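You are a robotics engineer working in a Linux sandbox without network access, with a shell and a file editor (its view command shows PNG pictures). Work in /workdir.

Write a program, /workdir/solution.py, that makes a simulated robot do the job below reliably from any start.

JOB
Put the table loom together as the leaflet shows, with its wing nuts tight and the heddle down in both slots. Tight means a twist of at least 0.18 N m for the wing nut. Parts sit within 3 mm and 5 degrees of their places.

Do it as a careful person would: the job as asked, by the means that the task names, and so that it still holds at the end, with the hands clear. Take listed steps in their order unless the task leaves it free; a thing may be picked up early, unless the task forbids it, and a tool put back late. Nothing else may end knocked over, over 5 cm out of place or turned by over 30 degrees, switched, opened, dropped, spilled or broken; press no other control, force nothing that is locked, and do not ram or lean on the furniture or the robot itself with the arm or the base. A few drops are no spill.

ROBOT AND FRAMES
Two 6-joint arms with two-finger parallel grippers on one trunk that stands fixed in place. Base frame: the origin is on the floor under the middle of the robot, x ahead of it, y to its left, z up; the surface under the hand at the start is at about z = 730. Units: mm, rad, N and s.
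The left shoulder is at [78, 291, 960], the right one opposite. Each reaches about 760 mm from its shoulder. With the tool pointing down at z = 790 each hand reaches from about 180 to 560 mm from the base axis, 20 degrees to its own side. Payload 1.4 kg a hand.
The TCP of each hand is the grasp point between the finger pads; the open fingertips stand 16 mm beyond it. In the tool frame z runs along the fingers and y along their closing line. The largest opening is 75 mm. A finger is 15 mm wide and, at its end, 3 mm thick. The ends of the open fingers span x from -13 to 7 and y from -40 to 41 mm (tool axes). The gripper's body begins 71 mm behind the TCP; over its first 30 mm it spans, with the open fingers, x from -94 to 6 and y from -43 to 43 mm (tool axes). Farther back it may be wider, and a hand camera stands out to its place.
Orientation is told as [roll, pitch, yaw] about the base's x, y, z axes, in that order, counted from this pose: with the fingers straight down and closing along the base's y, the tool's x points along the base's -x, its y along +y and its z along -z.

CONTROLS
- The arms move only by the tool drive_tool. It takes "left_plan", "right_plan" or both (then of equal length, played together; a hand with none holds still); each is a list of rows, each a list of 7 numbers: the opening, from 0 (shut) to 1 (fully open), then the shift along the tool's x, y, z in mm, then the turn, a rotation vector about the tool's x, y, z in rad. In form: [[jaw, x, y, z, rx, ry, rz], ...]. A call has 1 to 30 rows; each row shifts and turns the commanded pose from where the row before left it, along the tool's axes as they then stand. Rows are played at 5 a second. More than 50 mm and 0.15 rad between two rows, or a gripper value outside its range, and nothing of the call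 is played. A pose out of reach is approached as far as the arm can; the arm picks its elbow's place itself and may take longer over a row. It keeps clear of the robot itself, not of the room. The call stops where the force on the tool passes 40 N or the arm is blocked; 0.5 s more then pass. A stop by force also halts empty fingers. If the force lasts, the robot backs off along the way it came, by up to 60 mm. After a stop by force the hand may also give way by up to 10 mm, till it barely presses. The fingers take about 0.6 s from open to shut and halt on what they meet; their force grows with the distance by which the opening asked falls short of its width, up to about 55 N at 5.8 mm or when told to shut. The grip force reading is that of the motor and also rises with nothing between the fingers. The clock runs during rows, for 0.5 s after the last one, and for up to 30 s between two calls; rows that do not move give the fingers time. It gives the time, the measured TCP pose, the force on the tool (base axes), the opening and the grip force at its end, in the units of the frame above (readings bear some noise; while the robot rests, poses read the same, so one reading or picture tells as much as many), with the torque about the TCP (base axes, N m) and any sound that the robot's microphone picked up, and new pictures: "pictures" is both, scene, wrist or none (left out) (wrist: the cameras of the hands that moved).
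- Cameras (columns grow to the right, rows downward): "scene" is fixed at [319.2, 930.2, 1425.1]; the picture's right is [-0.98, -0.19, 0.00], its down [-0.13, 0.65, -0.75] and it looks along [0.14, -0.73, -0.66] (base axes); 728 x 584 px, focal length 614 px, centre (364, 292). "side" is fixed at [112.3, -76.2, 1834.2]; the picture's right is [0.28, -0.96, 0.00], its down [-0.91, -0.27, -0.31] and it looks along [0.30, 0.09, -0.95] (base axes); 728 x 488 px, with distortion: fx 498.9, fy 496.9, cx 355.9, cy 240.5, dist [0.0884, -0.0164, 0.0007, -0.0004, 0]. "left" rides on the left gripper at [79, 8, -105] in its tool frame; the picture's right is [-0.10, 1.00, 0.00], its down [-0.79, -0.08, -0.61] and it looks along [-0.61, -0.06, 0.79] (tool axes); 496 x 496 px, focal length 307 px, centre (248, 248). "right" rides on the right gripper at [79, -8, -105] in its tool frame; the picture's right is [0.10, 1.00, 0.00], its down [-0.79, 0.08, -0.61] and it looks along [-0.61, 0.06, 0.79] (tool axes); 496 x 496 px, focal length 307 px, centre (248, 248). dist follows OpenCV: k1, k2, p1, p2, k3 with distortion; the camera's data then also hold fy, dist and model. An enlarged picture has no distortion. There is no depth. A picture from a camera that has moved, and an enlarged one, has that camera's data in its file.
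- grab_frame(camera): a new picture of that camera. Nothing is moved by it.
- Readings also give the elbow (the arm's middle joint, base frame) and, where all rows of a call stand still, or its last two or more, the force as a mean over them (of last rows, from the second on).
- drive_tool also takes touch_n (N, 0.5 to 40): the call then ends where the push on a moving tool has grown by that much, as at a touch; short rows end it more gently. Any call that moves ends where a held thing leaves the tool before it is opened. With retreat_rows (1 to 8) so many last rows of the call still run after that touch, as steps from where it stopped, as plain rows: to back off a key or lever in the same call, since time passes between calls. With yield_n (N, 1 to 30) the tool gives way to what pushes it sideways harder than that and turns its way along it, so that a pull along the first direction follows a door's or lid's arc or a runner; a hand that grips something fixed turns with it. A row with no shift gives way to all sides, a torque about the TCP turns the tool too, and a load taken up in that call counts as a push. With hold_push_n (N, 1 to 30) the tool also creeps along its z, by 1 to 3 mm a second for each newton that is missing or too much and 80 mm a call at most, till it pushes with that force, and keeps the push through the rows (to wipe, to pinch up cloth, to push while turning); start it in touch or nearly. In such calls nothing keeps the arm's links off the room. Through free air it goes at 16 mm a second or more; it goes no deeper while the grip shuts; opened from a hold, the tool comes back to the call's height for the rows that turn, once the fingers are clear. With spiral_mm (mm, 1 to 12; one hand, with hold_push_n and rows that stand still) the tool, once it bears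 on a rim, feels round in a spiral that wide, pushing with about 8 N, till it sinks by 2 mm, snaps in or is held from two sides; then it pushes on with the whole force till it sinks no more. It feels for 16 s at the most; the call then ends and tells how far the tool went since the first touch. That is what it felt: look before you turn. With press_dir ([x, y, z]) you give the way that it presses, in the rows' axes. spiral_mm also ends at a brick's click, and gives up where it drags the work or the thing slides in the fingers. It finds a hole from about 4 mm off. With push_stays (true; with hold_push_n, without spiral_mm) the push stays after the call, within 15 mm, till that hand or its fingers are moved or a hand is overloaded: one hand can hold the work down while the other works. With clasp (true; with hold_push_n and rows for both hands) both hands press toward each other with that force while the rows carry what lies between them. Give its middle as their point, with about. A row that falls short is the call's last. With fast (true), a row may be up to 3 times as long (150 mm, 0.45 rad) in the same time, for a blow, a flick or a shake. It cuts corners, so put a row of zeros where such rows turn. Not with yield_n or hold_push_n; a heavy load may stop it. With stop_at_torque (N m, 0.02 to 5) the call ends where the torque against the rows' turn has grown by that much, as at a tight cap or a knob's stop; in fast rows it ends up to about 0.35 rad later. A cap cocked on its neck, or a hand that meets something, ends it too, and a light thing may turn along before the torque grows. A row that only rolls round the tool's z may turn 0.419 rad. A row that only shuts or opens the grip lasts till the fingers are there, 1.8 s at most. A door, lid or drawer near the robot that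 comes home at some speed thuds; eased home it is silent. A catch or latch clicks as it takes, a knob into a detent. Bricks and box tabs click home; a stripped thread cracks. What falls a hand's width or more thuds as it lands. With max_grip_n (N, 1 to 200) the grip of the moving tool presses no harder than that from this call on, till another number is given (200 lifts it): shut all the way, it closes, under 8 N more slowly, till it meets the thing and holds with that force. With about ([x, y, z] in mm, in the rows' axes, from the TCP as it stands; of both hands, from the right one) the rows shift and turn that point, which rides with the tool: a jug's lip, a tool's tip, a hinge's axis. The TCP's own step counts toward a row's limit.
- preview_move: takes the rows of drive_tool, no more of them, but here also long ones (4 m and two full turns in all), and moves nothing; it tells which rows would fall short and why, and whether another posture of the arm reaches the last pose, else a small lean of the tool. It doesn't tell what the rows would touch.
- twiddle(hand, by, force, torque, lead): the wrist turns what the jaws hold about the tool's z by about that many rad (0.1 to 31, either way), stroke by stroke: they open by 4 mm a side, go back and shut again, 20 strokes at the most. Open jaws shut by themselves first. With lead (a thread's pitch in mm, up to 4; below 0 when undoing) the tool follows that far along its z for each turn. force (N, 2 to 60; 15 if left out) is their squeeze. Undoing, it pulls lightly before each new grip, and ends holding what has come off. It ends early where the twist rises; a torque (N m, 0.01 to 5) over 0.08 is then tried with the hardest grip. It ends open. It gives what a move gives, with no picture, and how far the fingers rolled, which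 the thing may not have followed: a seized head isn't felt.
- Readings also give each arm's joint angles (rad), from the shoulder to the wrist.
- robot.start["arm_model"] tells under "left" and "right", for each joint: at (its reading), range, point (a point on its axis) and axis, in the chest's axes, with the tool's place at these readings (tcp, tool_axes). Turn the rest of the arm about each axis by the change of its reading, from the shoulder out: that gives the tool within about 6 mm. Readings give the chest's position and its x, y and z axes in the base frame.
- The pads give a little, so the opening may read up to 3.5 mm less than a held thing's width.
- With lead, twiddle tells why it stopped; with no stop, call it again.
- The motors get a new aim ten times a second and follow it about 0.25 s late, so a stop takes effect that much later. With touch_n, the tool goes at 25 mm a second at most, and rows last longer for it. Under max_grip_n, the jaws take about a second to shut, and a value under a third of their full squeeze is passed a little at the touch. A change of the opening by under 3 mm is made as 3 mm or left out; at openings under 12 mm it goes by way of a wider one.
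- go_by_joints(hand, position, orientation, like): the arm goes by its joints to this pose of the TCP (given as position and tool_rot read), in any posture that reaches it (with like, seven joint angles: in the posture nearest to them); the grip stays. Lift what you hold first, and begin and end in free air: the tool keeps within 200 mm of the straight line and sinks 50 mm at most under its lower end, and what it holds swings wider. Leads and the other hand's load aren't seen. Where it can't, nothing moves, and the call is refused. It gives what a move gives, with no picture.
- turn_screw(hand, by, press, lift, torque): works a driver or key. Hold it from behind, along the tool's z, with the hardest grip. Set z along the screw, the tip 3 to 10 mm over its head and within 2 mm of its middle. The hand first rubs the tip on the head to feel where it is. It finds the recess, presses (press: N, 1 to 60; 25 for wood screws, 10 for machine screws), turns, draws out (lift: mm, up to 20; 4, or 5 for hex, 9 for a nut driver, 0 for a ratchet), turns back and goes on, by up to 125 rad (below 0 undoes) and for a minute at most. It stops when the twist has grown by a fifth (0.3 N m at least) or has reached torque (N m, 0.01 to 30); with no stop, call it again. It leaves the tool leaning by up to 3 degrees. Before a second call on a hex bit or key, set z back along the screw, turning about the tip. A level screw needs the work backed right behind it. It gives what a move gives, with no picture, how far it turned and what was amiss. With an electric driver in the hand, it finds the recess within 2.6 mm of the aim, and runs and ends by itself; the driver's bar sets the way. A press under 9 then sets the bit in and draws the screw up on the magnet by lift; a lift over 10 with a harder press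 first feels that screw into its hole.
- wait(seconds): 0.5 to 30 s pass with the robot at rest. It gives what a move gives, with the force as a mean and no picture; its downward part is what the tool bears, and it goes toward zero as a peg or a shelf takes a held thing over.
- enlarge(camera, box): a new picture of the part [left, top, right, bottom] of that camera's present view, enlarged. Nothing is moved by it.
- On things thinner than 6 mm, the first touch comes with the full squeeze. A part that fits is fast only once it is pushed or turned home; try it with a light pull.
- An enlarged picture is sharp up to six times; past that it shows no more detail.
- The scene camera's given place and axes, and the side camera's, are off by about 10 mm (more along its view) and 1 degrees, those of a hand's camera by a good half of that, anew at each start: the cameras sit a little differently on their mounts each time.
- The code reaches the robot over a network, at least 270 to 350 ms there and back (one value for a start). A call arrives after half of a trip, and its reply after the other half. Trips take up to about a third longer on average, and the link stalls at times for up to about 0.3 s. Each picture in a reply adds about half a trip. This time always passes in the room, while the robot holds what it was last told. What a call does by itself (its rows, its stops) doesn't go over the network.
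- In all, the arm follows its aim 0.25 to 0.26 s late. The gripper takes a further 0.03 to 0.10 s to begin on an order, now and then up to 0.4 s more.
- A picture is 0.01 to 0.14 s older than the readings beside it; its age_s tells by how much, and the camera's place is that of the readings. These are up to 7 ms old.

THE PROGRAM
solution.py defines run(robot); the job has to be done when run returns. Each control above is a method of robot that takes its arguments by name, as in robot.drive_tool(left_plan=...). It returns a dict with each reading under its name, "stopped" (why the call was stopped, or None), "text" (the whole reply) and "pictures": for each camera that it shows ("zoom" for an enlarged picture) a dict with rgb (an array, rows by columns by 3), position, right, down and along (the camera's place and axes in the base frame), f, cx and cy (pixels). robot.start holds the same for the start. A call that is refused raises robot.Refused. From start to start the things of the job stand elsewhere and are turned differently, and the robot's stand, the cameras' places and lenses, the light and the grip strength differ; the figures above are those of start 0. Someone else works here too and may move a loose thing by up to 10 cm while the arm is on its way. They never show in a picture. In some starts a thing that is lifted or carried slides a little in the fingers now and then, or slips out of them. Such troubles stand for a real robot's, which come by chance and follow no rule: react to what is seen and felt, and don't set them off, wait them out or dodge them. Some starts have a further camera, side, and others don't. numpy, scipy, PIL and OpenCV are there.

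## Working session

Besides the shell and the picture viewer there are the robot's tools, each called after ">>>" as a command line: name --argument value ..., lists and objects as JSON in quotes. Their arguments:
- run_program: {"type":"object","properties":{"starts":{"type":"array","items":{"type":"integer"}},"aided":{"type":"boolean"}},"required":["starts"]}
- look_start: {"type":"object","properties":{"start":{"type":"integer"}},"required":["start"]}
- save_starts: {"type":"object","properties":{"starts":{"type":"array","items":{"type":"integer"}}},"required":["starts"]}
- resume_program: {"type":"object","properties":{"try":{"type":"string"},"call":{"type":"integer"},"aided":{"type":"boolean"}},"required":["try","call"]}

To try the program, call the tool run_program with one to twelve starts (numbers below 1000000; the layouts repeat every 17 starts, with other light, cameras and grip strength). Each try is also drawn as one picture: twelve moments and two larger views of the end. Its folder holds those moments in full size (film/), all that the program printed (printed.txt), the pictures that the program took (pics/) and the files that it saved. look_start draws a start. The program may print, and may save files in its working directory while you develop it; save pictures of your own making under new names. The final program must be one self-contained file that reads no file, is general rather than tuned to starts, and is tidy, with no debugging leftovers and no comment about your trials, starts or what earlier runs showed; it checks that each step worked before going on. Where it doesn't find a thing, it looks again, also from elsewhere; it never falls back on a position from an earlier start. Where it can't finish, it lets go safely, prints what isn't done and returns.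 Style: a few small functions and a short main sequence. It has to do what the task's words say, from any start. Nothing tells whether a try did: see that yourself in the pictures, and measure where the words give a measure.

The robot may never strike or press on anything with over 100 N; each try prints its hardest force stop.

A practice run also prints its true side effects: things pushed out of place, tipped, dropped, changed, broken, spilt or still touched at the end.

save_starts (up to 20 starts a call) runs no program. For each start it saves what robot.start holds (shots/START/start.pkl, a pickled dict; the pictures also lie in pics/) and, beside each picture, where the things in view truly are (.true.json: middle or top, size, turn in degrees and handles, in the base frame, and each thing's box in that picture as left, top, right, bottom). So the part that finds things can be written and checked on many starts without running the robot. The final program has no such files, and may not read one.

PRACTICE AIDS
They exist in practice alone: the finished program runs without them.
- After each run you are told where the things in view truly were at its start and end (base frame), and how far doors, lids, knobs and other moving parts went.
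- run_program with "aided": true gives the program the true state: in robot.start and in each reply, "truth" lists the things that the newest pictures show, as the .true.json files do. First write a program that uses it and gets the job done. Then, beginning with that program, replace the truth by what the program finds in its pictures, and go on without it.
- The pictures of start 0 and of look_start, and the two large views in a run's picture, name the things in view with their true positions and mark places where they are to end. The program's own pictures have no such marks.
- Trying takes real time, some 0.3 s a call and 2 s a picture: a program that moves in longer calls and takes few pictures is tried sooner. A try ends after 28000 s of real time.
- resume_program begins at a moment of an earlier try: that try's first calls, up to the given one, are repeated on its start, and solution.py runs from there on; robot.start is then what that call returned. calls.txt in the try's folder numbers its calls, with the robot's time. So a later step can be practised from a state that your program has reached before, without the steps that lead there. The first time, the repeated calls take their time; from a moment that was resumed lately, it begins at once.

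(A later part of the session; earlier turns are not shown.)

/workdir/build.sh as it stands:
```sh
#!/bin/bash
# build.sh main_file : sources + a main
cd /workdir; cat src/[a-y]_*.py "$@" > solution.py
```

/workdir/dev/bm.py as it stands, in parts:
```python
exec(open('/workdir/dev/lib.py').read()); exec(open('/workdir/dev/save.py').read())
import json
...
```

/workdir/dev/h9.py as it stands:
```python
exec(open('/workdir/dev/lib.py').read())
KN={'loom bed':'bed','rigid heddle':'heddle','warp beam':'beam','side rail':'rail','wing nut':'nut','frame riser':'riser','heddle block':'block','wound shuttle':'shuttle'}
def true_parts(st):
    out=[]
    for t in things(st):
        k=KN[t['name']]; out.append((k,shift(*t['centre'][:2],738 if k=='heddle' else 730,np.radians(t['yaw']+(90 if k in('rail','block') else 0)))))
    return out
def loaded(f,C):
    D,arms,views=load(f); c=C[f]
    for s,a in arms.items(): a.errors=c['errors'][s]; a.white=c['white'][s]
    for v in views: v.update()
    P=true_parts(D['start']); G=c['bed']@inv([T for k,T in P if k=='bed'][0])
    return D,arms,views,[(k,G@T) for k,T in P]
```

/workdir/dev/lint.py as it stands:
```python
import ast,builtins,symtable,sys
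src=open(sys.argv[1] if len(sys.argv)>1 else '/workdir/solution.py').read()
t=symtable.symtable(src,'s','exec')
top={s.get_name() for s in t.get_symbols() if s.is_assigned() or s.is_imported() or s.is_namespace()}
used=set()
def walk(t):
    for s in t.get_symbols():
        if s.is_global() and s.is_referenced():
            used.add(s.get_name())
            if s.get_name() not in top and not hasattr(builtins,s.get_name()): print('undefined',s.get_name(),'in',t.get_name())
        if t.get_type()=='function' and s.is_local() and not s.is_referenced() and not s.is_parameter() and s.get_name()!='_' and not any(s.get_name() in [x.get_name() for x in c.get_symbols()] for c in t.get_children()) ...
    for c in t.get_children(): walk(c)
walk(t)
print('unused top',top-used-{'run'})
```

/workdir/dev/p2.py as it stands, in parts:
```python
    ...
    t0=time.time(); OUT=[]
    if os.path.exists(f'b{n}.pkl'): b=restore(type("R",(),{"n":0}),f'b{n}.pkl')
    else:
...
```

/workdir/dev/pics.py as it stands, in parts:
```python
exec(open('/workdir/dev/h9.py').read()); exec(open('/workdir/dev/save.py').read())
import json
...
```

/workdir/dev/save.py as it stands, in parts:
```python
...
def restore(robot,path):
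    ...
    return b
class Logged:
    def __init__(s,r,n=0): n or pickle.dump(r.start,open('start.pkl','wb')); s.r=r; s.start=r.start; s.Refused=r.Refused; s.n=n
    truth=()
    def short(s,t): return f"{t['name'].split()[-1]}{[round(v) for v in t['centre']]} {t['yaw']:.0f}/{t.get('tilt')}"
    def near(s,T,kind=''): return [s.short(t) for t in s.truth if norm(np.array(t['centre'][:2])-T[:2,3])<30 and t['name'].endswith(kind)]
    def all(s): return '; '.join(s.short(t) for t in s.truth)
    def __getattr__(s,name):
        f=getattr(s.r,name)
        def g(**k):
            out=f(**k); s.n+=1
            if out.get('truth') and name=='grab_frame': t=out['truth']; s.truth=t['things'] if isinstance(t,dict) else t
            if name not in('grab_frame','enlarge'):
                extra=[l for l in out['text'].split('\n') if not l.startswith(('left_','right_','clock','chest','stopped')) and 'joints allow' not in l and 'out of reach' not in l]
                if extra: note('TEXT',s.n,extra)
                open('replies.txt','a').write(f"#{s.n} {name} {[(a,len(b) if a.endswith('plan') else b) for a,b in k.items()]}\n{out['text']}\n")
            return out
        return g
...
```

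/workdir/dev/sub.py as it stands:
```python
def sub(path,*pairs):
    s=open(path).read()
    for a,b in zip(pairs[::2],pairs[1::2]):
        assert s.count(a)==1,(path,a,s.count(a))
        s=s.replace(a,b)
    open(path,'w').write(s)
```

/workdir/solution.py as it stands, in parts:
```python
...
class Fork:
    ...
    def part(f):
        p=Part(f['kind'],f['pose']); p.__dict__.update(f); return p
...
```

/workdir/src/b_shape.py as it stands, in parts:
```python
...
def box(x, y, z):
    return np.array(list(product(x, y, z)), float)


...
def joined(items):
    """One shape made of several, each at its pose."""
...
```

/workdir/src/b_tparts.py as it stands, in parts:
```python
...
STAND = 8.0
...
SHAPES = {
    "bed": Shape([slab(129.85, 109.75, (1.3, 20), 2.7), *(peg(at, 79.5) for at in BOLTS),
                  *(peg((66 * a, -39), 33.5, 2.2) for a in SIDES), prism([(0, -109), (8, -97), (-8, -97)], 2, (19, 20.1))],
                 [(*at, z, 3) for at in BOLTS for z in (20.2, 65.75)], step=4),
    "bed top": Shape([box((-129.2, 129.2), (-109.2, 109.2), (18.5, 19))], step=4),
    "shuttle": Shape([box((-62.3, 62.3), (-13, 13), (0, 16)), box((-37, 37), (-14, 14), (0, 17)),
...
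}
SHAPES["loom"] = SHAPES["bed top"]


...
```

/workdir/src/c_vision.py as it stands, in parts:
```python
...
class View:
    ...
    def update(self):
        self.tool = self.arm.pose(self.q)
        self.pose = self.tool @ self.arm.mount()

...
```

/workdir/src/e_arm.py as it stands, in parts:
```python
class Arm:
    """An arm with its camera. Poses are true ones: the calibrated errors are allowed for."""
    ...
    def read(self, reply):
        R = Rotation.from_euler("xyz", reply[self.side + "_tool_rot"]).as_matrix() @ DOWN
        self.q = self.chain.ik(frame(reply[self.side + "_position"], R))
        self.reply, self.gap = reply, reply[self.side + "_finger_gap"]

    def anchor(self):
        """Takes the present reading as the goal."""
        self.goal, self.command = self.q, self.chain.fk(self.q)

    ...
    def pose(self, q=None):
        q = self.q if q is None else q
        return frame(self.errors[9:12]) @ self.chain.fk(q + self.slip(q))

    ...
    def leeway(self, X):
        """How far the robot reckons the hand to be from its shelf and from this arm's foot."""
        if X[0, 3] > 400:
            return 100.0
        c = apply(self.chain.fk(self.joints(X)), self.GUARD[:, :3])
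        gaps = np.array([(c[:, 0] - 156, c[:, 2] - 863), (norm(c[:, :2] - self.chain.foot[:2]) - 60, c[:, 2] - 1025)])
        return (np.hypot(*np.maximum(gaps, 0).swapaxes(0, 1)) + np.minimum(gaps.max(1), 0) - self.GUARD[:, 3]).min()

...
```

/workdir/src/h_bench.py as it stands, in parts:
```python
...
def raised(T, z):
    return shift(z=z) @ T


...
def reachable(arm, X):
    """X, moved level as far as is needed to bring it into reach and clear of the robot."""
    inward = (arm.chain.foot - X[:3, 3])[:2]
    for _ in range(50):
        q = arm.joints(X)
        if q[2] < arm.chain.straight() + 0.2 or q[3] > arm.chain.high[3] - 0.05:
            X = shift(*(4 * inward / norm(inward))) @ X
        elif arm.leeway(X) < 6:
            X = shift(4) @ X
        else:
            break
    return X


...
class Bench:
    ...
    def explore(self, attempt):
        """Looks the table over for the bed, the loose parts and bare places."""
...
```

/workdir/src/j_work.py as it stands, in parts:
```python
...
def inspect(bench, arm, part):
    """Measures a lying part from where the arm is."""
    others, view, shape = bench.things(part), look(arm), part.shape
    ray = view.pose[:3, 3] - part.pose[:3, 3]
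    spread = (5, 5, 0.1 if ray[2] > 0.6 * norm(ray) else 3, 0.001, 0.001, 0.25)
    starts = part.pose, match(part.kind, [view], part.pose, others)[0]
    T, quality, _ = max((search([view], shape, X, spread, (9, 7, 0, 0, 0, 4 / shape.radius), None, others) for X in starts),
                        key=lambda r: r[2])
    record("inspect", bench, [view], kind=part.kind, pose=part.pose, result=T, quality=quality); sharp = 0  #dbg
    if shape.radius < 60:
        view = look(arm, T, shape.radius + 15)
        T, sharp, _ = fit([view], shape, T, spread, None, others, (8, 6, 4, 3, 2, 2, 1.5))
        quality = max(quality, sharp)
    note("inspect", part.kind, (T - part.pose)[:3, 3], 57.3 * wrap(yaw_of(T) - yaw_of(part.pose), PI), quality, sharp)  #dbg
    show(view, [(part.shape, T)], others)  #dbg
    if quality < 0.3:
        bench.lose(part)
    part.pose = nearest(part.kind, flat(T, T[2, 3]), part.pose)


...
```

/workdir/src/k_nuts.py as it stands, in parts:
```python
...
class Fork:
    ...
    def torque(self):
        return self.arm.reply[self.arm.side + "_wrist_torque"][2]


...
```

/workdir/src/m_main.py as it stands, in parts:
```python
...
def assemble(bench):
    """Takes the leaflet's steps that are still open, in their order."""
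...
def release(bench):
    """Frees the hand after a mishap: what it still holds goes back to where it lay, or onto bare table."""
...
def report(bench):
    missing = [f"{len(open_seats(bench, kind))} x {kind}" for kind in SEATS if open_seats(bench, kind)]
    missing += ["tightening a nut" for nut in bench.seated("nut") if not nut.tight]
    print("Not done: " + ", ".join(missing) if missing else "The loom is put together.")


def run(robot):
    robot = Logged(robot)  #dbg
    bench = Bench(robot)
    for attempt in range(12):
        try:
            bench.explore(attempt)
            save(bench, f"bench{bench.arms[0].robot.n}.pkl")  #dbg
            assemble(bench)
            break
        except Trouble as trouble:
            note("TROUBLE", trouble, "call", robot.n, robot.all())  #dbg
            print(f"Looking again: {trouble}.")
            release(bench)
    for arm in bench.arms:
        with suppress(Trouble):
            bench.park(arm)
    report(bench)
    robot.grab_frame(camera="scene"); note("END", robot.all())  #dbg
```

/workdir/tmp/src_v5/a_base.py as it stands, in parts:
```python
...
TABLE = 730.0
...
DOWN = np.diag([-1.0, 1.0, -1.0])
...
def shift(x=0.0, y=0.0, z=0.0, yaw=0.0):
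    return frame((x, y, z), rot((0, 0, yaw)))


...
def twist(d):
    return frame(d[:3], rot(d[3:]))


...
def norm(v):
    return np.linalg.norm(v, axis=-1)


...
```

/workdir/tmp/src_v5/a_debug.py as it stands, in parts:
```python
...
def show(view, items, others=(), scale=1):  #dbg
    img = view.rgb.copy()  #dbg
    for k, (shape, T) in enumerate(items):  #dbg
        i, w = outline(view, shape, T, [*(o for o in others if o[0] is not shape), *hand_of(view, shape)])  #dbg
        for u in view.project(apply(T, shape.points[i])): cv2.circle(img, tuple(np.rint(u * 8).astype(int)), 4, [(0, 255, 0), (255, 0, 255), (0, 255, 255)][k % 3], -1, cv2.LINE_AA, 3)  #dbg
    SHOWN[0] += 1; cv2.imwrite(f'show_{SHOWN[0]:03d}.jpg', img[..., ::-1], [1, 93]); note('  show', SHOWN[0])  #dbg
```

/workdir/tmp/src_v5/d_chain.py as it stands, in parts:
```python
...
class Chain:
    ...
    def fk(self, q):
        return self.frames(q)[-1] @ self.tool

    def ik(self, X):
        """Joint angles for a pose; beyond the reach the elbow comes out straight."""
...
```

View /workdir/tmp/a.png

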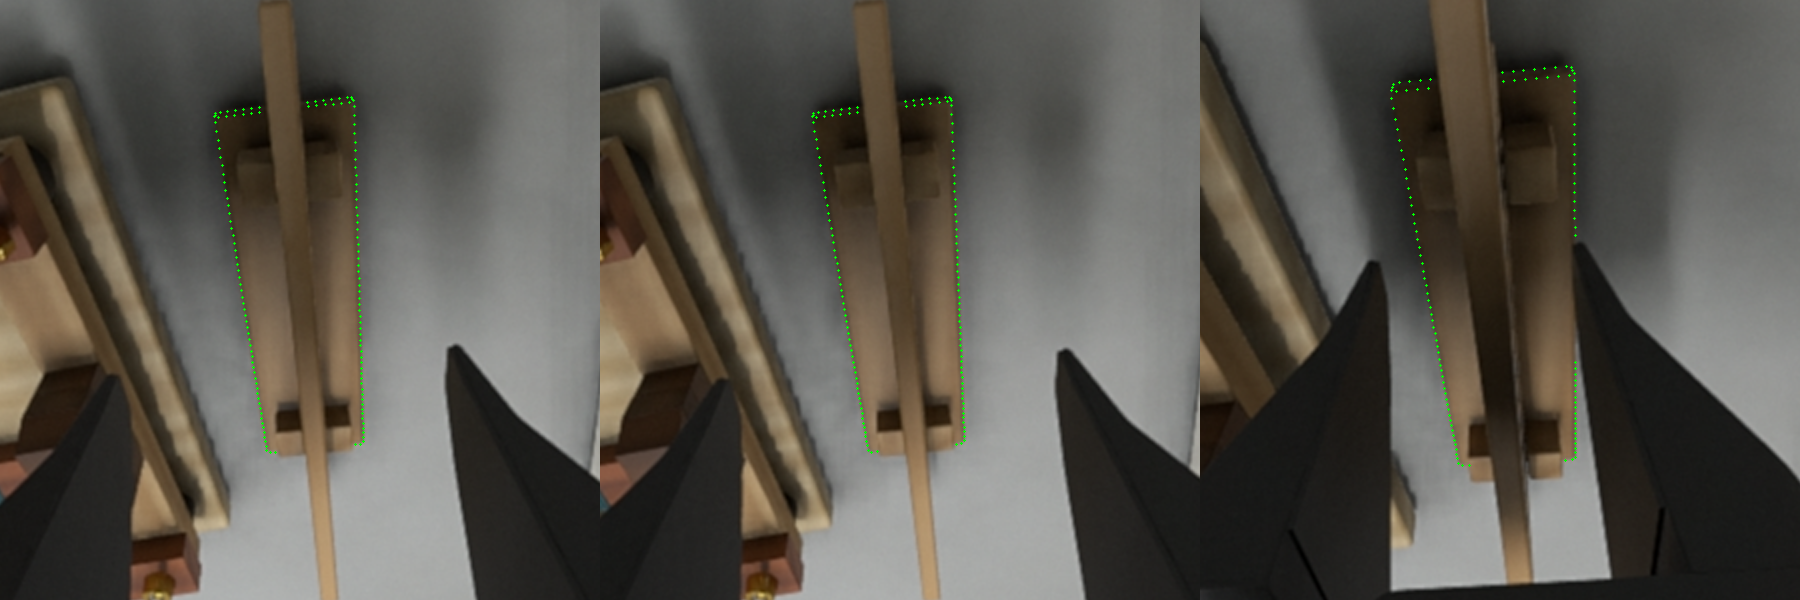

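```bash
cd /workdir; tail -2 runs/034_start16/calls.txt; tail -2 runs/038_start16/calls.txt; sed -n '52p;74p' runs/039_start1701/calls.txt; python - <<'EOF'
exec(open('dev/sub.py').read())
sub('src/h_bench.py','''            X = shift(*(4 * inward / norm(inward))) @ X''','''            X = shift(*(4 * np.sign(q[1]) * inward / norm(inward))) @ X''')
sub('src/b_tparts.py','''SHAPES["loom"] = SHAPES["bed top"]''','''SHAPES["loom"] = SHAPES["bed top"]
SHAPES["heddle on stand"] = joined([(SHAPES["heddle"], np.eye(4)), (SHAPES["stand"], shift(z=-STAND))])''')
sub('src/j_work.py','''    ray = view.pose[:3, 3] - part.pose[:3, 3]
    spread = (5, 5, 0.1 if ray[2] > 0.6 * norm(ray) else 3, 0.001, 0.001, 0.25)
''','''    if part.kind == "heddle" and part.pose[2, 3] < TABLE + 22:
        shape = SHAPES["heddle on stand"]
    spread = (5, 5, 0.1 if shape is SHAPES["heddle"] else 4, 0.001, 0.001, 0.25)
''','''    show(view, [(part.shape, T)], others)  #dbg
    if quality < 0.3:''','''    show(view, [(shape, T)], others)  #dbg
    if quality < 0.3:''')
EOF
grep -n "TABLE + 15" src/*.py
```

```text
984 2840.1 s drive_tool
985 2840.6 s grab_frame
845 2327.6 s drive_tool
846 2328.0 s grab_frame
52 129.8 s grab_frame
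74 211.0 s grab_frame
src/h_bench.py:219:        self.parts = [p for p in self.parts if p.pose[2, 3] > TABLE + 15]
src/m_main.py:45:        on_loom = plan.source[2, 3] > TABLE + 15 and plan.part.kind != "heddle"
```

```bash
cd /workdir; ls tmp/b*.pkl | tr '\n' ' '; cat > dev/mock.py <<'EOF'
exec(open('/workdir/dev/h9.py').read()); exec(open('/workdir/dev/save.py').read())
import faulthandler; faulthandler.dump_traceback_later(int(os.environ.get("TL",500)),exit=True)
os.chdir('/workdir/tmp')
def save(*a): pass
def record(*a,**k): pass
def show(*a,**k): pass
def true_error(*a): pass
def note(*a):
    if a[0] in('PLAN','TIGHTEN','TOW','RAKE','HALT') and os.environ.get('V'): print(*a)
IMG=np.random.RandomState(0).randint(100,110,(496,496,3)).astype(np.uint8)
class View0(View):
    def __init__(s,arm,p):
        s.arm,s.q,s.gap=arm,arm.q,arm.gap; s.rgb,s.f=IMG,307; s.centre=np.array([248,248.]); s.size=np.array([496,496]); s.n=0; s.update()
View=View0
def search(views,shape,start,*a,**k): return start,0.8,0.0
def fit(views,shape,start,spread,*a,**k):
    if shape is SHAPES['nut'] and spread[0]==0.4: return raised(start,-0.9),0.8,np.eye(6)
    return start,0.8,np.eye(6)
def match(kind,views,T,others=()): return T,0.8
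class Mock:
    class Refused(Exception): pass
    n=0; rows=0
    def near(s,*a): return ''
    def setup(s,b): s.b=b; s.X={a.side:a.chain.fk(a.q) for a in b.arms}; s.gap={'left':75,'right':75}; s.tq=0; s.clock=0
    def reply(s):
        r=dict(stopped=None,text='',clock=s.clock)
        for k,X in s.X.items():
            r[k+'_position']=X[:3,3]; r[k+'_tool_rot']=Rotation.from_matrix(X[:3,:3]@DOWN).as_euler('xyz'); r[k+'_finger_gap']=s.gap[k]; r[k+'_force']=[0,0,0]; r[k+'_wrist_torque']=[0,0,s.tq]
        return r
    def drive_tool(s,left_plan=None,right_plan=None,fast=False,**o):
        s.n+=1; side='left' if left_plan else 'right'; rows=left_plan or right_plan; assert 1<=len(rows)<=30; s.rows+=len(rows)
        arm=s.b.arms[side=='right']
        for r in rows:
            assert all(type(v) is float for v in r) and 0<=r[0]<=1
            if norm(r[1:4])>50*(1+2*fast) or norm(r[4:])>0.15*(1+2*fast): print('ROW TOO LONG',norm(r[1:4]),norm(r[4:]),[f.function for f in pyinspect.stack()[1:7]])
            s.X[side]=s.X[side]@twist(np.array(r[1:]))
        q=arm.chain.ik(s.X[side])
        if arm.leeway(arm.pose(q))<-2: print('BODY',arm.leeway(arm.pose(q)),[f.function for f in pyinspect.stack()[1:7]])
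        fs=[f.function for f in pyinspect.stack(0)]
        s.gap[side]=75*rows[-1][0] or (30 if 'wrench' in fs else 12.5 if s.b.carried is None else s.b.carried.grasp.settled.width)
        s.tq=s.tq+0.15 if 'wrench' in fs else 0
        return s.reply()
    def pic(s,side):
        C=s.X[side]@s.b.arms[side=='right'].lens; s.n+=1
        return dict(position=C[:3,3],right=C[:3,0],down=C[:3,1],along=C[:3,2])
    def grab_frame(s,camera): return dict(pictures={camera:s.pic(camera)})
    def enlarge(s,camera,box):
        assert 0<=box[0]<box[2]<=496 and 0<=box[1]<box[3]<=496,box
        return dict(pictures={'zoom':s.pic(camera)})
for n in sys.argv[1:]:
    t0=time.time(); m=Mock(); b=restore(m,n if n.endswith('pkl') else f'b{n}.pkl'); m.setup(b)
    for a in b.arms: a.read(m.reply()); a.anchor()
    try: assemble(b)
    except Trouble as t: print('TROUBLE',t); release(b)
    report(b); print(n,'calls',m.n,'rows',m.rows,round(time.time()-t0),'s',flush=True)
EOF
V=1 python dev/mock.py 1 2>&1 | cut -c1-200 | tail -40
```

```text
tmp/b0.pkl tmp/b1.pkl tmp/b10.pkl tmp/b11.pkl tmp/b13.pkl tmp/b14.pkl tmp/b16.pkl tmp/b2.pkl tmp/b5.pkl tmp/b6.pkl tmp/b8.pkl tmp/b9.pkl tmp/body.pkl PLAN shuttle right [ 565. -278.] [336.  31. 750.] 0.0 -1.2099710529593564 call 0 t 961.4072835445404
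PLAN riser right [ 417. -158.] [425. -41. 750.] 0.0 -1.4406277058666708 call 20 t 962.9893691539764
PLAN riser right [ 313. -362.] [222.  15. 750.] 0.0 -1.3757602617427667 call 51 t 963.9858219623566
PLAN riser left [ 366. -117.] [268. 179. 750.] 0.0 -1.3642598142238245 call 75 t 964.5912926197052
PLAN riser left [ 306. -141.] [470. 123. 750.] 0.0 -1.3525568125220113 call 108 t 965.0216460227966
PLAN rail left [370. 481.] [448.  41. 764.] 0.0 -1.4408132230363904 call 139 t 965.7974636554718
PLAN rail left [336. 380.] [245.  97. 764.] 0.30000000000000004 -0.36132941561575654 call 158 t 966.2412872314453
PLAN beam left [388. 319.] [369. 151. 782.] 0.0 -1.48960434570533 call 177 t 966.6982729434967
PLAN beam left [354. 266.] [324. -13. 782.] 0.0 -1.4685888004692835 call 196 t 967.0308346748352
PLAN nut right [ 507. -312.] [222.  15. 804.] 0.0 -1.456724268077335 call 214 t 968.0096988677979
TIGHTEN right 0.1 0.2800000000000002 0.11795059793767507 call 248
PLAN nut right [ 471. -172.] [425. -41. 804.] 0.0 -1.44161919073112 call 279 t 969.1038036346436
TIGHTEN right 0 0.0 0.2284901982051282 call 299
PLAN nut right [ 385. -410.] [268. 179. 804.] 0.675 -0.8177325418538207 call 329 t 969.8268523216248
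TIGHTEN left 0.24 0.0 0.16794788380930534 call 351
PLAN nut right [ 522. -132.] [470. 123. 804.] 0.8999999999999999 -0.4891119995000651 call 383 t 970.4730813503265
TIGHTEN left 0 0.0 0.3 call 410
PLAN block right [ 321. -255.] [245.  97. 782.] 0.0 -1.2993056644046344 call 443 t 971.325870513916
PLAN block right [579.  -3.] [448.  41. 782.] 0.8999999999999999 -0.2680152160784566 call 467 t 971.7134253978729
PLAN heddle left [562. 153.] [346.  69. 760.] 0.0 -1.1422719562948842 call 498 t 972.3220043182373
The loom is put together.
1 calls 524 rows 4258 12 s
```

```bash
cd /workdir; (python dev/mock.py 0 2 5 6 8 9 > tmp/m1.txt 2>&1 &) ; python dev/mock.py 10 11 13 14 16 > tmp/m2.txt 2>&1; sleep 20; cut -c1-220 tmp/m1.txt tmp/m2.txt
```

```text
TROUBLE a nut is not found
Not done: 1 x nut, 2 x block, 1 x heddle
0 calls 475 rows 3915 22 s
The loom is put together.
2 calls 622 rows 5189 53 s
The loom is put together.
5 calls 622 rows 4947 40 s
The loom is put together.
6 calls 574 rows 4553 26 s
The loom is put together.
8 calls 547 rows 4370 19 s
TROUBLE the hand does not get at the heddle
Not done: 1 x heddle
10 calls 549 rows 4519 28 s
TROUBLE the heddle does not go on
Not done: 1 x heddle
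11 calls 601 rows 4895 35 s
TROUBLE the heddle does not go on
Not done: 1 x heddle
13 calls 780 rows 6148 44 s
The loom is put together.
14 calls 544 rows 4270 23 s
The loom is put together.
16 calls 548 rows 4640 24 s
```

```bash
cd /workdir; sed -i "s/if a\[0\] in('PLAN','TIGHTEN','TOW','RAKE','HALT') and os.environ.get('V')/if a[0] in os.environ.get('V','').split(',')/" dev/mock.py; (V='PLAN,stroke heddle,at grasp' python dev/mock.py 10 > tmp/m1.txt 2>&1 &) ; V='PLAN,stroke heddle,at grasp' python dev/mock.py 11 > tmp/m2.txt 2>&1; tail -12 tmp/m1.txt | cut -c1-200;  tail -28 tmp/m2.txt | cut -c1-200
```

```text
at grasp [-3.61 -1.41 -1.5 ] [-3.18 -1.19 -1.79] F [0, 0, 0]
at grasp [-0.74 -0.3  -1.5 ] [-3.22 -1.21 -1.8 ] F [0, 0, 0]
PLAN block right [287. -18.] [425.  20. 782.] 0.44999999999999996 -1.0158551362490913 call 513 t 1199.3203434944153
at grasp [ 0.61  0.45 -0.1 ] [0.32 0.85 0.33] F [0, 0, 0]
PLAN heddle left [587. 119.] [426. 125. 760.] 1.125 0.04781204173398845 call 535 t 1200.0026614665985
at grasp [ 3.14 -0.98  6.38] [ 2.88 -0.79  6.4 ] F [0, 0, 0]
at grasp [ -2.72   0.82 -10.32] [-0.43  0.21 -5.19] F [0, 0, 0]
at grasp [ 2.73 -0.83  6.39] [ 2.87 -0.79  6.4 ] F [0, 0, 0]
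at grasp [ -2.8    0.85 -10.33] [-0.43  0.21 -5.19] F [0, 0, 0]
TROUBLE the hand does not get at the heddle
Not done: 1 x heddle
10 calls 549 rows 4519 34 s
PLAN block left [342. 156.] [463.  86. 782.] 0.22499999999999998 -1.2556850226468752 call 513 t 1205.35520195961
at grasp [ 0.34 -0.28  0.14] [ 0.76 -1.12  1.72] F [0, 0, 0]
PLAN heddle right [659.  37.] [456. -18. 760.] 3.12 2.1362483428894876 call 538 t 1205.902330160141
at grasp [ 1.39  4.99 10.46] [ 1.38  3.96 10.46] F [0, 0, 0]
at grasp [ 1.94 -2.46  2.64] [ 3.04  0.5  11.01] F [0, 0, 0]
stroke heddle 70 [-1.42  1.25 48.37  1.23  0.39 -0.24] [49.05 47.7 ] F [0, 0, 0] err None
stroke heddle 70 [ 2.33  2.19 48.34  0.7   0.38  0.79] [48.99 47.68] F [0, 0, 0] err None
stroke heddle 70 [-2.92 -2.21 47.57  1.1   0.68 -0.83] [48.75 46.39] F [0, 0, 0] err None
stroke heddle 70 [ 2.82  2.18 48.33  0.7   0.38  0.82] [48.99 47.68] F [0, 0, 0] err None
stroke heddle 70 [-2.82 -2.21 47.57  1.1   0.68 -0.83] [48.75 46.39] F [0, 0, 0] err None
stroke heddle 70 [ 2.84  2.18 48.33  0.7   0.38  0.82] [48.99 47.68] F [0, 0, 0] err None
stroke heddle 70 [-2.82 -2.21 47.57  1.1   0.68 -0.83] [48.75 46.39] F [0, 0, 0] err None
stroke heddle 70 [ 2.84  2.18 48.33  0.7   0.38  0.82] [48.99 47.68] F [0, 0, 0] err None
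stroke heddle 70 [-2.82 -2.21 47.57  1.1   0.68 -0.83] [48.75 46.39] F [0, 0, 0] err None
stroke heddle 70 [ 2.84  2.18 48.33  0.7   0.38  0.82] [48.99 47.68] F [0, 0, 0] err None
stroke heddle 70 [-2.82 -2.21 47.57  1.1   0.68 -0.83] [48.75 46.39] F [0, 0, 0] err None
stroke heddle 70 [ 2.84  2.18 48.33  0.7   0.38  0.82] [48.99 47.68] F [0, 0, 0] err None
stroke heddle 70 [-2.82 -2.21 47.57  1.1   0.68 -0.83] [48.75 46.39] F [0, 0, 0] err None
stroke heddle 70 [ 2.84  2.18 48.33  0.7   0.38  0.82] [48.99 47.68] F [0, 0, 0] err None
stroke heddle 70 [-2.82 -2.21 47.57  1.1   0.68 -0.83] [48.75 46.39] F [0, 0, 0] err None
stroke heddle 70 [ 2.84  2.18 48.33  0.7   0.38  0.82] [48.99 47.68] F [0, 0, 0] err None
stroke heddle 70 [-2.82 -2.21 47.57  1.1   0.68 -0.83] [48.75 46.39] F [0, 0, 0] err None
stroke heddle 70 [ 2.84  2.18 48.33  0.7   0.38  0.82] [48.99 47.68] F [0, 0, 0] err None
stroke heddle 70 [-2.82 -2.21 47.57  1.1   0.68 -0.83] [48.75 46.39] F [0, 0, 0] err None
stroke heddle 30 [2.4  2.97 8.46 0.7  0.38 0.82] [9.12 7.8 ] F [0, 0, 0] err None
TROUBLE the heddle does not go on
Not done: 1 x heddle
11 calls 601 rows 4895 41 s
```

```bash
cd /workdir; python - <<'EOF'
exec(open('dev/sub.py').read())
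sub('dev/mock.py',"s.gap={'left':75,'right':75};","s.q={a.side:a.q for a in b.arms}; s.gap={'left':75,'right':75};",
"        for k,X in s.X.items():\n","        for k,X in s.X.items():\n            X=s.b.arms[k=='right'].chain.fk(s.q[k])\n",
"            s.X[side]=s.X[side]@twist(np.array(r[1:]))\n","            s.X[side]=s.X[side]@twist(np.array(r[1:])); q=arm.chain.ik(s.X[side]); s.q[side]=np.clip(s.q[side],q-0.9*Arm.FRICTION,q+0.9*Arm.FRICTION)\n",
"C=s.X[side]@s.b.arms","C=s.b.arms[side=='right'].chain.fk(s.q[side])@s.b.arms")
sub('dev/save.py',"            out=f(**k); s.n+=1\n","            out=f(**k); s.n+=1\n            if time.time()-s.t0>CAP: note('END CAP',s.all()); raise SystemError('dev cap')\n",
"s.Refused=r.Refused; s.n=n","s.Refused=r.Refused; s.n=n; s.t0=time.time()","class Logged:","CAP=85*60\nclass Logged:")
sub('src/m_main.py',"    for attempt in range(12):\n        try:\n            bench.explore(attempt)\n            save","    for attempt in range(5):\n        try:\n            bench.explore(attempt)\n            save")
EOF
(python dev/mock.py 10 13 > tmp/m1.txt 2>&1 &) ; V='PLAN,stroke heddle' python dev/mock.py 11 > tmp/m2.txt 2>&1; sleep 45; tail -12 tmp/m1.txt | cut -c1-200;  tail -9 tmp/m2.txt | cut -c1-200; python dev/lint.py; grep -n "time.time" src/*.py | head -3; python - <<'EOF'
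import subprocess
print(open('/workdir/runs/039_start1708/notes.txt').read().count('PLAN'))
EOF
grep PLAN runs/039_start1708/notes.txt | head -3 | cut -c1-200;  grep PLAN runs/039_start1708/notes.txt | sed -n 20,22p | cut -c1-200
```

```text
The loom is put together.
10 calls 530 rows 4328 29 s
The loom is put together.
13 calls 657 rows 5088 39 s
PLAN block right [ 448. -362.] [ 449. -123.  782.] 0.0 -1.479939256283732 call 422 t 1256.2726182937622
PLAN block right [ 606. -102.] [340. 160. 730.] 1.6177262302057822 -0.06201355884326176 call 446 t 1265.5380544662476
PLAN block left [340. 160.] [463.  86. 782.] 0.22499999999999998 -1.2556850226468752 call 466 t 1265.7320823669434
PLAN heddle right [659.  37.] [456. -18. 760.] 3.12 2.1362483428894876 call 491 t 1266.303318977356
stroke heddle 70 [-0.23  0.05 56.16  0.15  0.03 -0.06] [56.21 56.1 ] F [0, 0, 0] err None
stroke heddle 30 [-0.2  -0.04 16.15  0.07  0.04  0.04] [16.22 16.08] F [0, 0, 0] err None
stroke heddle 0 [  0.32   0.39 -13.92   0.11   0.07   0.02] [-13.8  -14.03] F [0, 0, 0] err None
The loom is put together.
11 calls 515 rows 4186 35 s
unused local w in show
unused local angles in lathe
unused local c in __init__
unused local o in __init__
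unused local T in joined
unused local part in hand_shape
unused local s in hand_shape
unused local tint in share
unused local total in share
unused local local in linearise
unused local centre in levers
unused local T in residual
unused local side in survey
unused local ahead in survey
unused local aside in survey
unused local spread in refind_bed
unused local span in refind_bed
unused local rise in swing
unused local part in install
unused top {'restore', 'GRASP'}
src/j_work.py:63:    note("PLAN", part.kind, arm.side, part.pose[:2, 3].round(), plan.target[:3, 3].round(), plan.grasp.cost, plan.cost, "call", arm.robot.n, "t", time.time() % 10000)  #dbg
src/k_nuts.py:97:        note(" turn", snug, arm.miss(), "T", fork.torque(), arm.gap, "t", time.time() % 10000, "call", arm.robot.n)  #dbg
85
PLAN shuttle right [ 388. -113.] [299.  64. 750.] 0.0 -1.47 call 53 t 7348.78
PLAN riser right [ 605. -228.] [ 420. -220.  730.] 0.68 3.46 call 75 t 7488.09
PLAN riser right [ 424. -222.] [ 420. -220.  730.] 0.0 2.79 call 97 t 7613.88
PLAN riser right [ 420. -223.] [ 420. -220.  730.] 0.0 2.79 call 471 t 119.0
PLAN riser right [ 419. -218.] [ 420. -220.  730.] 0.0 2.79 call 491 t 223.44
PLAN riser right [ 421. -219.] [ 420. -220.  730.] 0.0 2.79 call 511 t 348.8
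```

```bash
cd /workdir; sed -i 's/^CAP=.*/CAP=68*60/' dev/save.py; sed -i 's/for attempt in range(5):\(\s*\)$/for attempt in range(4):/' src/m_main.py; grep -n "for attempt in range" src/m_main.py; ./build.sh dev/save.py; python -c "import solution"; rm -rf runs/039_start170[3-8]/pics runs/039_start170[3-8]/show_*; df -h /workdir | tail -1; (nohup top -b -d 120 -n 40 -w 150 | grep -E "^(top|%Cpu|MiB Mem)|python" > tmp/top.txt 2>&1 &)
```

```text
63:    for attempt in range(4):
/dev/vda        252G  4.5G   77G   6% /
```

>>> run_program --starts '[1709,1711,1713,1714,1716]' --aided true

```text
start 1709: the program ran to its end; ended at 2448 s after 910 calls; force stops 0; side effects: none; picture: runs/040_start1709/film.png
truly, at the start (base frame, mm): loom bed middle [453.0, 116.0, 770.0], turned 108.0 degrees; frame riser middle [387.0, -123.0, 737.0], turned -178.0 degrees; frame riser middle [723.0, -122.0, 737.0], turned -105.0 degrees; frame riser middle [422.0, -313.0, 737.0], turned -93.0 degrees; frame riser middle [463.0, -203.0, 737.0], turned 38.0 degrees; side rail middle [476.0, 440.0, 746.0], turned -86.0 degrees; side rail middle [474.0, 520.0, 746.0], turned -78.0 degrees; warp beam middle [479.0, 332.0, 741.0], turned 0.0 degrees; warp beam middle [553.0, 391.0, 741.0], turned 0.0 degrees; heddle block middle [372.0, -177.0, 751.0], turned 13.0 degrees; heddle block middle [536.0, -133.0, 751.0], turned -5.0 degrees; rigid heddle middle [673.0, 199.0, 772.0], turned -74.0 degrees; wound shuttle middle [638.0, -32.0, 739.0], turned 91.0 degrees; wing nut middle [503.0, -194.0, 739.0], turned 91.0 degrees; wing nut middle [478.0, -346.0, 739.0], turned 43.0 degrees; wing nut middle [478.0, -102.0, 739.0], turned -134.0 degrees
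truly, at the end (base frame, mm): loom bed middle [438.0, 116.0, 770.0], turned 107.0 degrees; frame riser middle [489.0, 241.0, 757.0], turned 101.0 degrees; frame riser middle [550.0, 40.0, 757.0], turned 83.0 degrees; frame riser middle [387.0, -9.0, 757.0], turned -52.0 degrees; frame riser middle [326.0, 193.0, 757.0], turned 85.0 degrees; side rail middle [408.0, 217.0, 780.0], turned -73.0 degrees; side rail middle [468.0, 16.0, 780.0], turned -73.0 degrees; warp beam middle [357.0, 91.0, 793.0], turned -73.0 degrees; warp beam middle [519.0, 141.0, 793.0], turned -73.0 degrees; heddle block middle [408.0, 217.0, 803.0], turned 107.0 degrees; heddle block middle [469.0, 16.0, 803.0], turned -73.0 degrees; rigid heddle middle [598.0, 311.0, 734.0], turned -100.0 degrees; wound shuttle middle [475.0, 128.0, 759.0], turned 107.0 degrees; wing nut middle [550.0, 41.0, 807.0], turned -15.0 degrees; wing nut middle [326.0, 192.0, 807.0], turned -50.0 degrees; wing nut middle [387.0, -9.0, 807.0], turned 166.0 degrees
Looking again: the shuttle is not where it should be.
Looking again: the heddle does not go on.
Looking again: the heddle is not where it should be.
Looking again: the heddle is not where it should be.
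Not done: 1 x heddle

start 1711: the program ran to its end; ended at 2839 s after 1091 calls; force stops 0; side effects: none; picture: runs/040_start1711/film.png
truly, at the start (base frame, mm): loom bed middle [453.0, -14.0, 770.0], turned 87.0 degrees; frame riser middle [476.0, -215.0, 737.0], turned -10.0 degrees; frame riser middle [445.0, -287.0, 737.0], turned 101.0 degrees; frame riser middle [345.0, -224.0, 737.0], turned 104.0 degrees; frame riser middle [363.0, -425.0, 737.0], turned 11.0 degrees; side rail middle [408.0, 297.0, 746.0], turned -82.0 degrees; side rail middle [640.0, 315.0, 746.0], turned -92.0 degrees; warp beam middle [475.0, 155.0, 741.0], turned -2.0 degrees; warp beam middle [472.0, 219.0, 741.0], turned -4.0 degrees; heddle block middle [604.0, -97.0, 751.0], turned 5.0 degrees; heddle block middle [451.0, -357.0, 751.0], turned -171.0 degrees; rigid heddle middle [659.0, 39.0, 772.0], turned -94.0 degrees; wound shuttle middle [642.0, -253.0, 739.0], turned -164.0 degrees; wing nut middle [301.0, -305.0, 739.0], turned 19.0 degrees; wing nut middle [394.0, -226.0, 739.0], turned 91.0 degrees; wing nut middle [386.0, -274.0, 739.0], turned -90.0 degrees
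truly, at the end (base frame, mm): loom bed middle [451.0, -14.0, 770.0], turned 85.0 degrees; frame riser middle [375.0, 97.0, 757.0], turned 134.0 degrees; frame riser middle [358.0, -111.0, 757.0], turned 113.0 degrees; frame riser middle [545.0, 83.0, 757.0], turned 100.0 degrees; frame riser middle [527.0, -126.0, 757.0], turned -76.0 degrees; side rail middle [459.0, 90.0, 780.0], turned -95.0 degrees; side rail middle [443.0, -119.0, 780.0], turned -95.0 degrees; warp beam middle [536.0, -21.0, 793.0], turned 85.0 degrees; warp beam middle [367.0, -8.0, 793.0], turned -95.0 degrees; heddle block middle [459.0, 90.0, 803.0], turned -95.0 degrees; heddle block middle [442.0, -119.0, 803.0], turned 86.0 degrees; rigid heddle middle [615.0, 20.0, 764.0], turned -94.0 degrees; wound shuttle middle [489.0, -17.0, 759.0], turned -95.0 degrees; wing nut middle [358.0, -112.0, 807.0], turned -37.0 degrees; wing nut middle [375.0, 97.0, 807.0], turned 98.0 degrees; wing nut middle [527.0, -126.0, 807.0], turned 35.0 degrees
Looking again: the riser does not go on.
Looking again: the riser does not go on.
Looking again: the block is not where it should be.
Looking again: the bed is not where it was.
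Not done: 1 x heddle

start 1713: the program ran to its end; ended at 1017 s after 394 calls; force stops 0; side effects: none; picture: runs/040_start1713/film.png
truly, at the start (base frame, mm): loom bed middle [522.0, 100.0, 770.0], turned -93.0 degrees; frame riser middle [492.0, -408.0, 737.0], turned 33.0 degrees; frame riser middle [452.0, -360.0, 737.0], turned -83.0 degrees; frame riser middle [373.0, 74.0, 737.0], turned -139.0 degrees; frame riser middle [794.0, -228.0, 737.0], turned 78.0 degrees; side rail middle [518.0, 391.0, 746.0], turned -87.0 degrees; side rail middle [613.0, 474.0, 746.0], turned -98.0 degrees; warp beam middle [558.0, 273.0, 741.0], turned -4.0 degrees; warp beam middle [531.0, 337.0, 741.0], turned -2.0 degrees; heddle block middle [489.0, -256.0, 751.0], turned 114.0 degrees; heddle block middle [504.0, -141.0, 751.0], turned -72.0 degrees; rigid heddle middle [689.0, 73.0, 772.0], turned -91.0 degrees; wound shuttle middle [644.0, -217.0, 739.0], turned -77.0 degrees; wing nut middle [371.0, -29.0, 739.0], turned -86.0 degrees; wing nut middle [442.0, -91.0, 739.0], turned 131.0 degrees; wing nut middle [418.0, -293.0, 739.0], turned -80.0 degrees
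truly, at the end (base frame, mm): loom bed middle [618.0, -23.0, 782.0], turned -94.0 degrees; frame riser middle [528.0, -122.0, 759.0], turned 74.0 degrees; frame riser middle [696.0, -134.0, 780.0], turned -41.0 degrees; frame riser middle [543.0, 87.0, 759.0], turned -31.0 degrees; frame riser middle [794.0, -228.0, 737.0], turned 78.0 degrees; side rail middle [518.0, 391.0, 746.0], turned -87.0 degrees; side rail middle [613.0, 474.0, 746.0], turned -98.0 degrees; warp beam middle [558.0, 273.0, 741.0], turned -4.0 degrees; warp beam middle [531.0, 337.0, 741.0], turned -2.0 degrees; heddle block middle [489.0, -256.0, 751.0], turned 114.0 degrees; heddle block middle [511.0, -158.0, 751.0], turned -94.0 degrees; rigid heddle middle [742.0, 58.0, 772.0], turned -93.0 degrees; wound shuttle middle [581.0, -20.0, 766.0], turned -94.0 degrees; wing nut middle [374.0, 517.0, 739.0], turned 0.0 degrees; wing nut middle [449.0, -111.0, 739.0], turned 149.0 degrees; wing nut middle [418.0, -293.0, 739.0], turned -80.0 degrees
Looking again: the riser is not where it should be.
Looking again: the arm was stopped on its way.
Looking again: the bed is not where it was.
Looking again: the bed is not where it was.
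Not done: 1 x riser, 2 x rail, 2 x beam, 4 x nut, 2 x block, 1 x heddle

start 1714: the program ran to its end; ended at 3170 s after 1407 calls; force stops 0; side effects: tl nut1 on the floor; picture: runs/040_start1714/film.png
truly, at the start (base frame, mm): loom bed middle [470.0, 25.0, 770.0], turned -90.0 degrees; frame riser middle [561.0, -145.0, 737.0], turned -157.0 degrees; frame riser middle [420.0, -362.0, 737.0], turned 169.0 degrees; frame riser middle [324.0, -314.0, 737.0], turned -89.0 degrees; frame riser middle [459.0, -159.0, 737.0], turned 127.0 degrees; side rail middle [500.0, 328.0, 746.0], turned -93.0 degrees; side rail middle [484.0, 385.0, 746.0], turned -92.0 degrees; warp beam middle [502.0, 453.0, 741.0], turned 179.0 degrees; warp beam middle [553.0, 246.0, 741.0], turned -6.0 degrees; heddle block middle [394.0, -441.0, 751.0], turned -163.0 degrees; heddle block middle [449.0, -248.0, 751.0], turned -132.0 degrees; rigid heddle middle [653.0, 46.0, 772.0], turned -83.0 degrees; wound shuttle middle [591.0, -227.0, 739.0], turned -163.0 degrees; wing nut middle [321.0, 43.0, 739.0], turned -155.0 degrees; wing nut middle [717.0, -155.0, 739.0], turned -51.0 degrees; wing nut middle [365.0, -248.0, 739.0], turned -93.0 degrees
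truly, at the end (base frame, mm): loom bed middle [318.0, -52.0, 770.0], turned -118.0 degrees; frame riser middle [344.0, -185.0, 757.0], turned 132.0 degrees; frame riser middle [294.0, 80.0, 757.0], turned -158.0 degrees; frame riser middle [194.0, -104.0, 757.0], turned -68.0 degrees; frame riser middle [442.0, 0.0, 757.0], turned 131.0 degrees; side rail middle [368.0, 40.0, 780.0], turned -118.0 degrees; side rail middle [268.0, -145.0, 780.0], turned -118.0 degrees; warp beam middle [244.0, -11.0, 793.0], turned 61.0 degrees; warp beam middle [393.0, -92.0, 793.0], turned -118.0 degrees; heddle block middle [394.0, -441.0, 751.0], turned -163.0 degrees; heddle block middle [449.0, -248.0, 751.0], turned -132.0 degrees; rigid heddle middle [653.0, 46.0, 772.0], turned -83.0 degrees; wound shuttle middle [285.0, -33.0, 759.0], turned -118.0 degrees; wing nut middle [314.0, 145.0, 9.0], turned -6.0 degrees; wing nut middle [717.0, -155.0, 739.0], turned -51.0 degrees; wing nut middle [194.0, -104.0, 807.0], turned 157.0 degrees
Looking again: the riser does not go on.
Looking again: the beam is not in the hand.
Looking again: the bed is not where it was.
Looking again: the nut gets no nearer to its place.
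Not done: 3 x nut, 2 x block, 1 x heddle, tightening a nut

start 1716: the program ran to its end; ended at 2667 s after 997 calls; force stops 0; side effects: none; picture: runs/040_start1716/film.png
truly, at the start (base frame, mm): loom bed middle [345.0, 61.0, 770.0], turned 1.0 degrees; frame riser middle [537.0, -98.0, 737.0], turned -137.0 degrees; frame riser middle [263.0, -406.0, 737.0], turned 17.0 degrees; frame riser middle [205.0, -284.0, 737.0], turned 55.0 degrees; frame riser middle [400.0, -135.0, 737.0], turned -148.0 degrees; side rail middle [300.0, 329.0, 746.0], turned 94.0 degrees; side rail middle [523.0, 414.0, 746.0], turned -76.0 degrees; warp beam middle [353.0, 228.0, 741.0], turned -2.0 degrees; warp beam middle [370.0, 277.0, 741.0], turned 1.0 degrees; heddle block middle [611.0, 87.0, 751.0], turned -159.0 degrees; heddle block middle [218.0, -167.0, 751.0], turned -129.0 degrees; rigid heddle middle [534.0, 73.0, 772.0], turned -96.0 degrees; wound shuttle middle [538.0, -321.0, 739.0], turned -60.0 degrees; wing nut middle [429.0, -218.0, 739.0], turned -7.0 degrees; wing nut middle [360.0, -316.0, 739.0], turned 177.0 degrees; wing nut middle [382.0, -365.0, 739.0], turned 134.0 degrees
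truly, at the end (base frame, mm): loom bed middle [335.0, 72.0, 770.0], turned 0.0 degrees; frame riser middle [230.0, -13.0, 757.0], turned -1.0 degrees; frame riser middle [440.0, -14.0, 757.0], turned -116.0 degrees; frame riser middle [231.0, 158.0, 757.0], turned 10.0 degrees; frame riser middle [441.0, 156.0, 757.0], turned -107.0 degrees; side rail middle [230.0, 72.0, 780.0], turned 180.0 degrees; side rail middle [440.0, 71.0, 780.0], turned 180.0 degrees; warp beam middle [334.0, -13.0, 793.0], turned 0.0 degrees; warp beam middle [336.0, 156.0, 793.0], turned 0.0 degrees; heddle block middle [440.0, 71.0, 803.0], turned 180.0 degrees; heddle block middle [230.0, 72.0, 803.0], turned 180.0 degrees; rigid heddle middle [334.0, 72.0, 794.0], turned 0.0 degrees; wound shuttle middle [335.0, 33.0, 759.0], turned 0.0 degrees; wing nut middle [440.0, 156.0, 807.0], turned -9.0 degrees; wing nut middle [439.0, -14.0, 807.0], turned 64.0 degrees; wing nut middle [230.0, 157.0, 807.0], turned 92.0 degrees
Looking again: the block is not where it should be.
The loom is put together.
```

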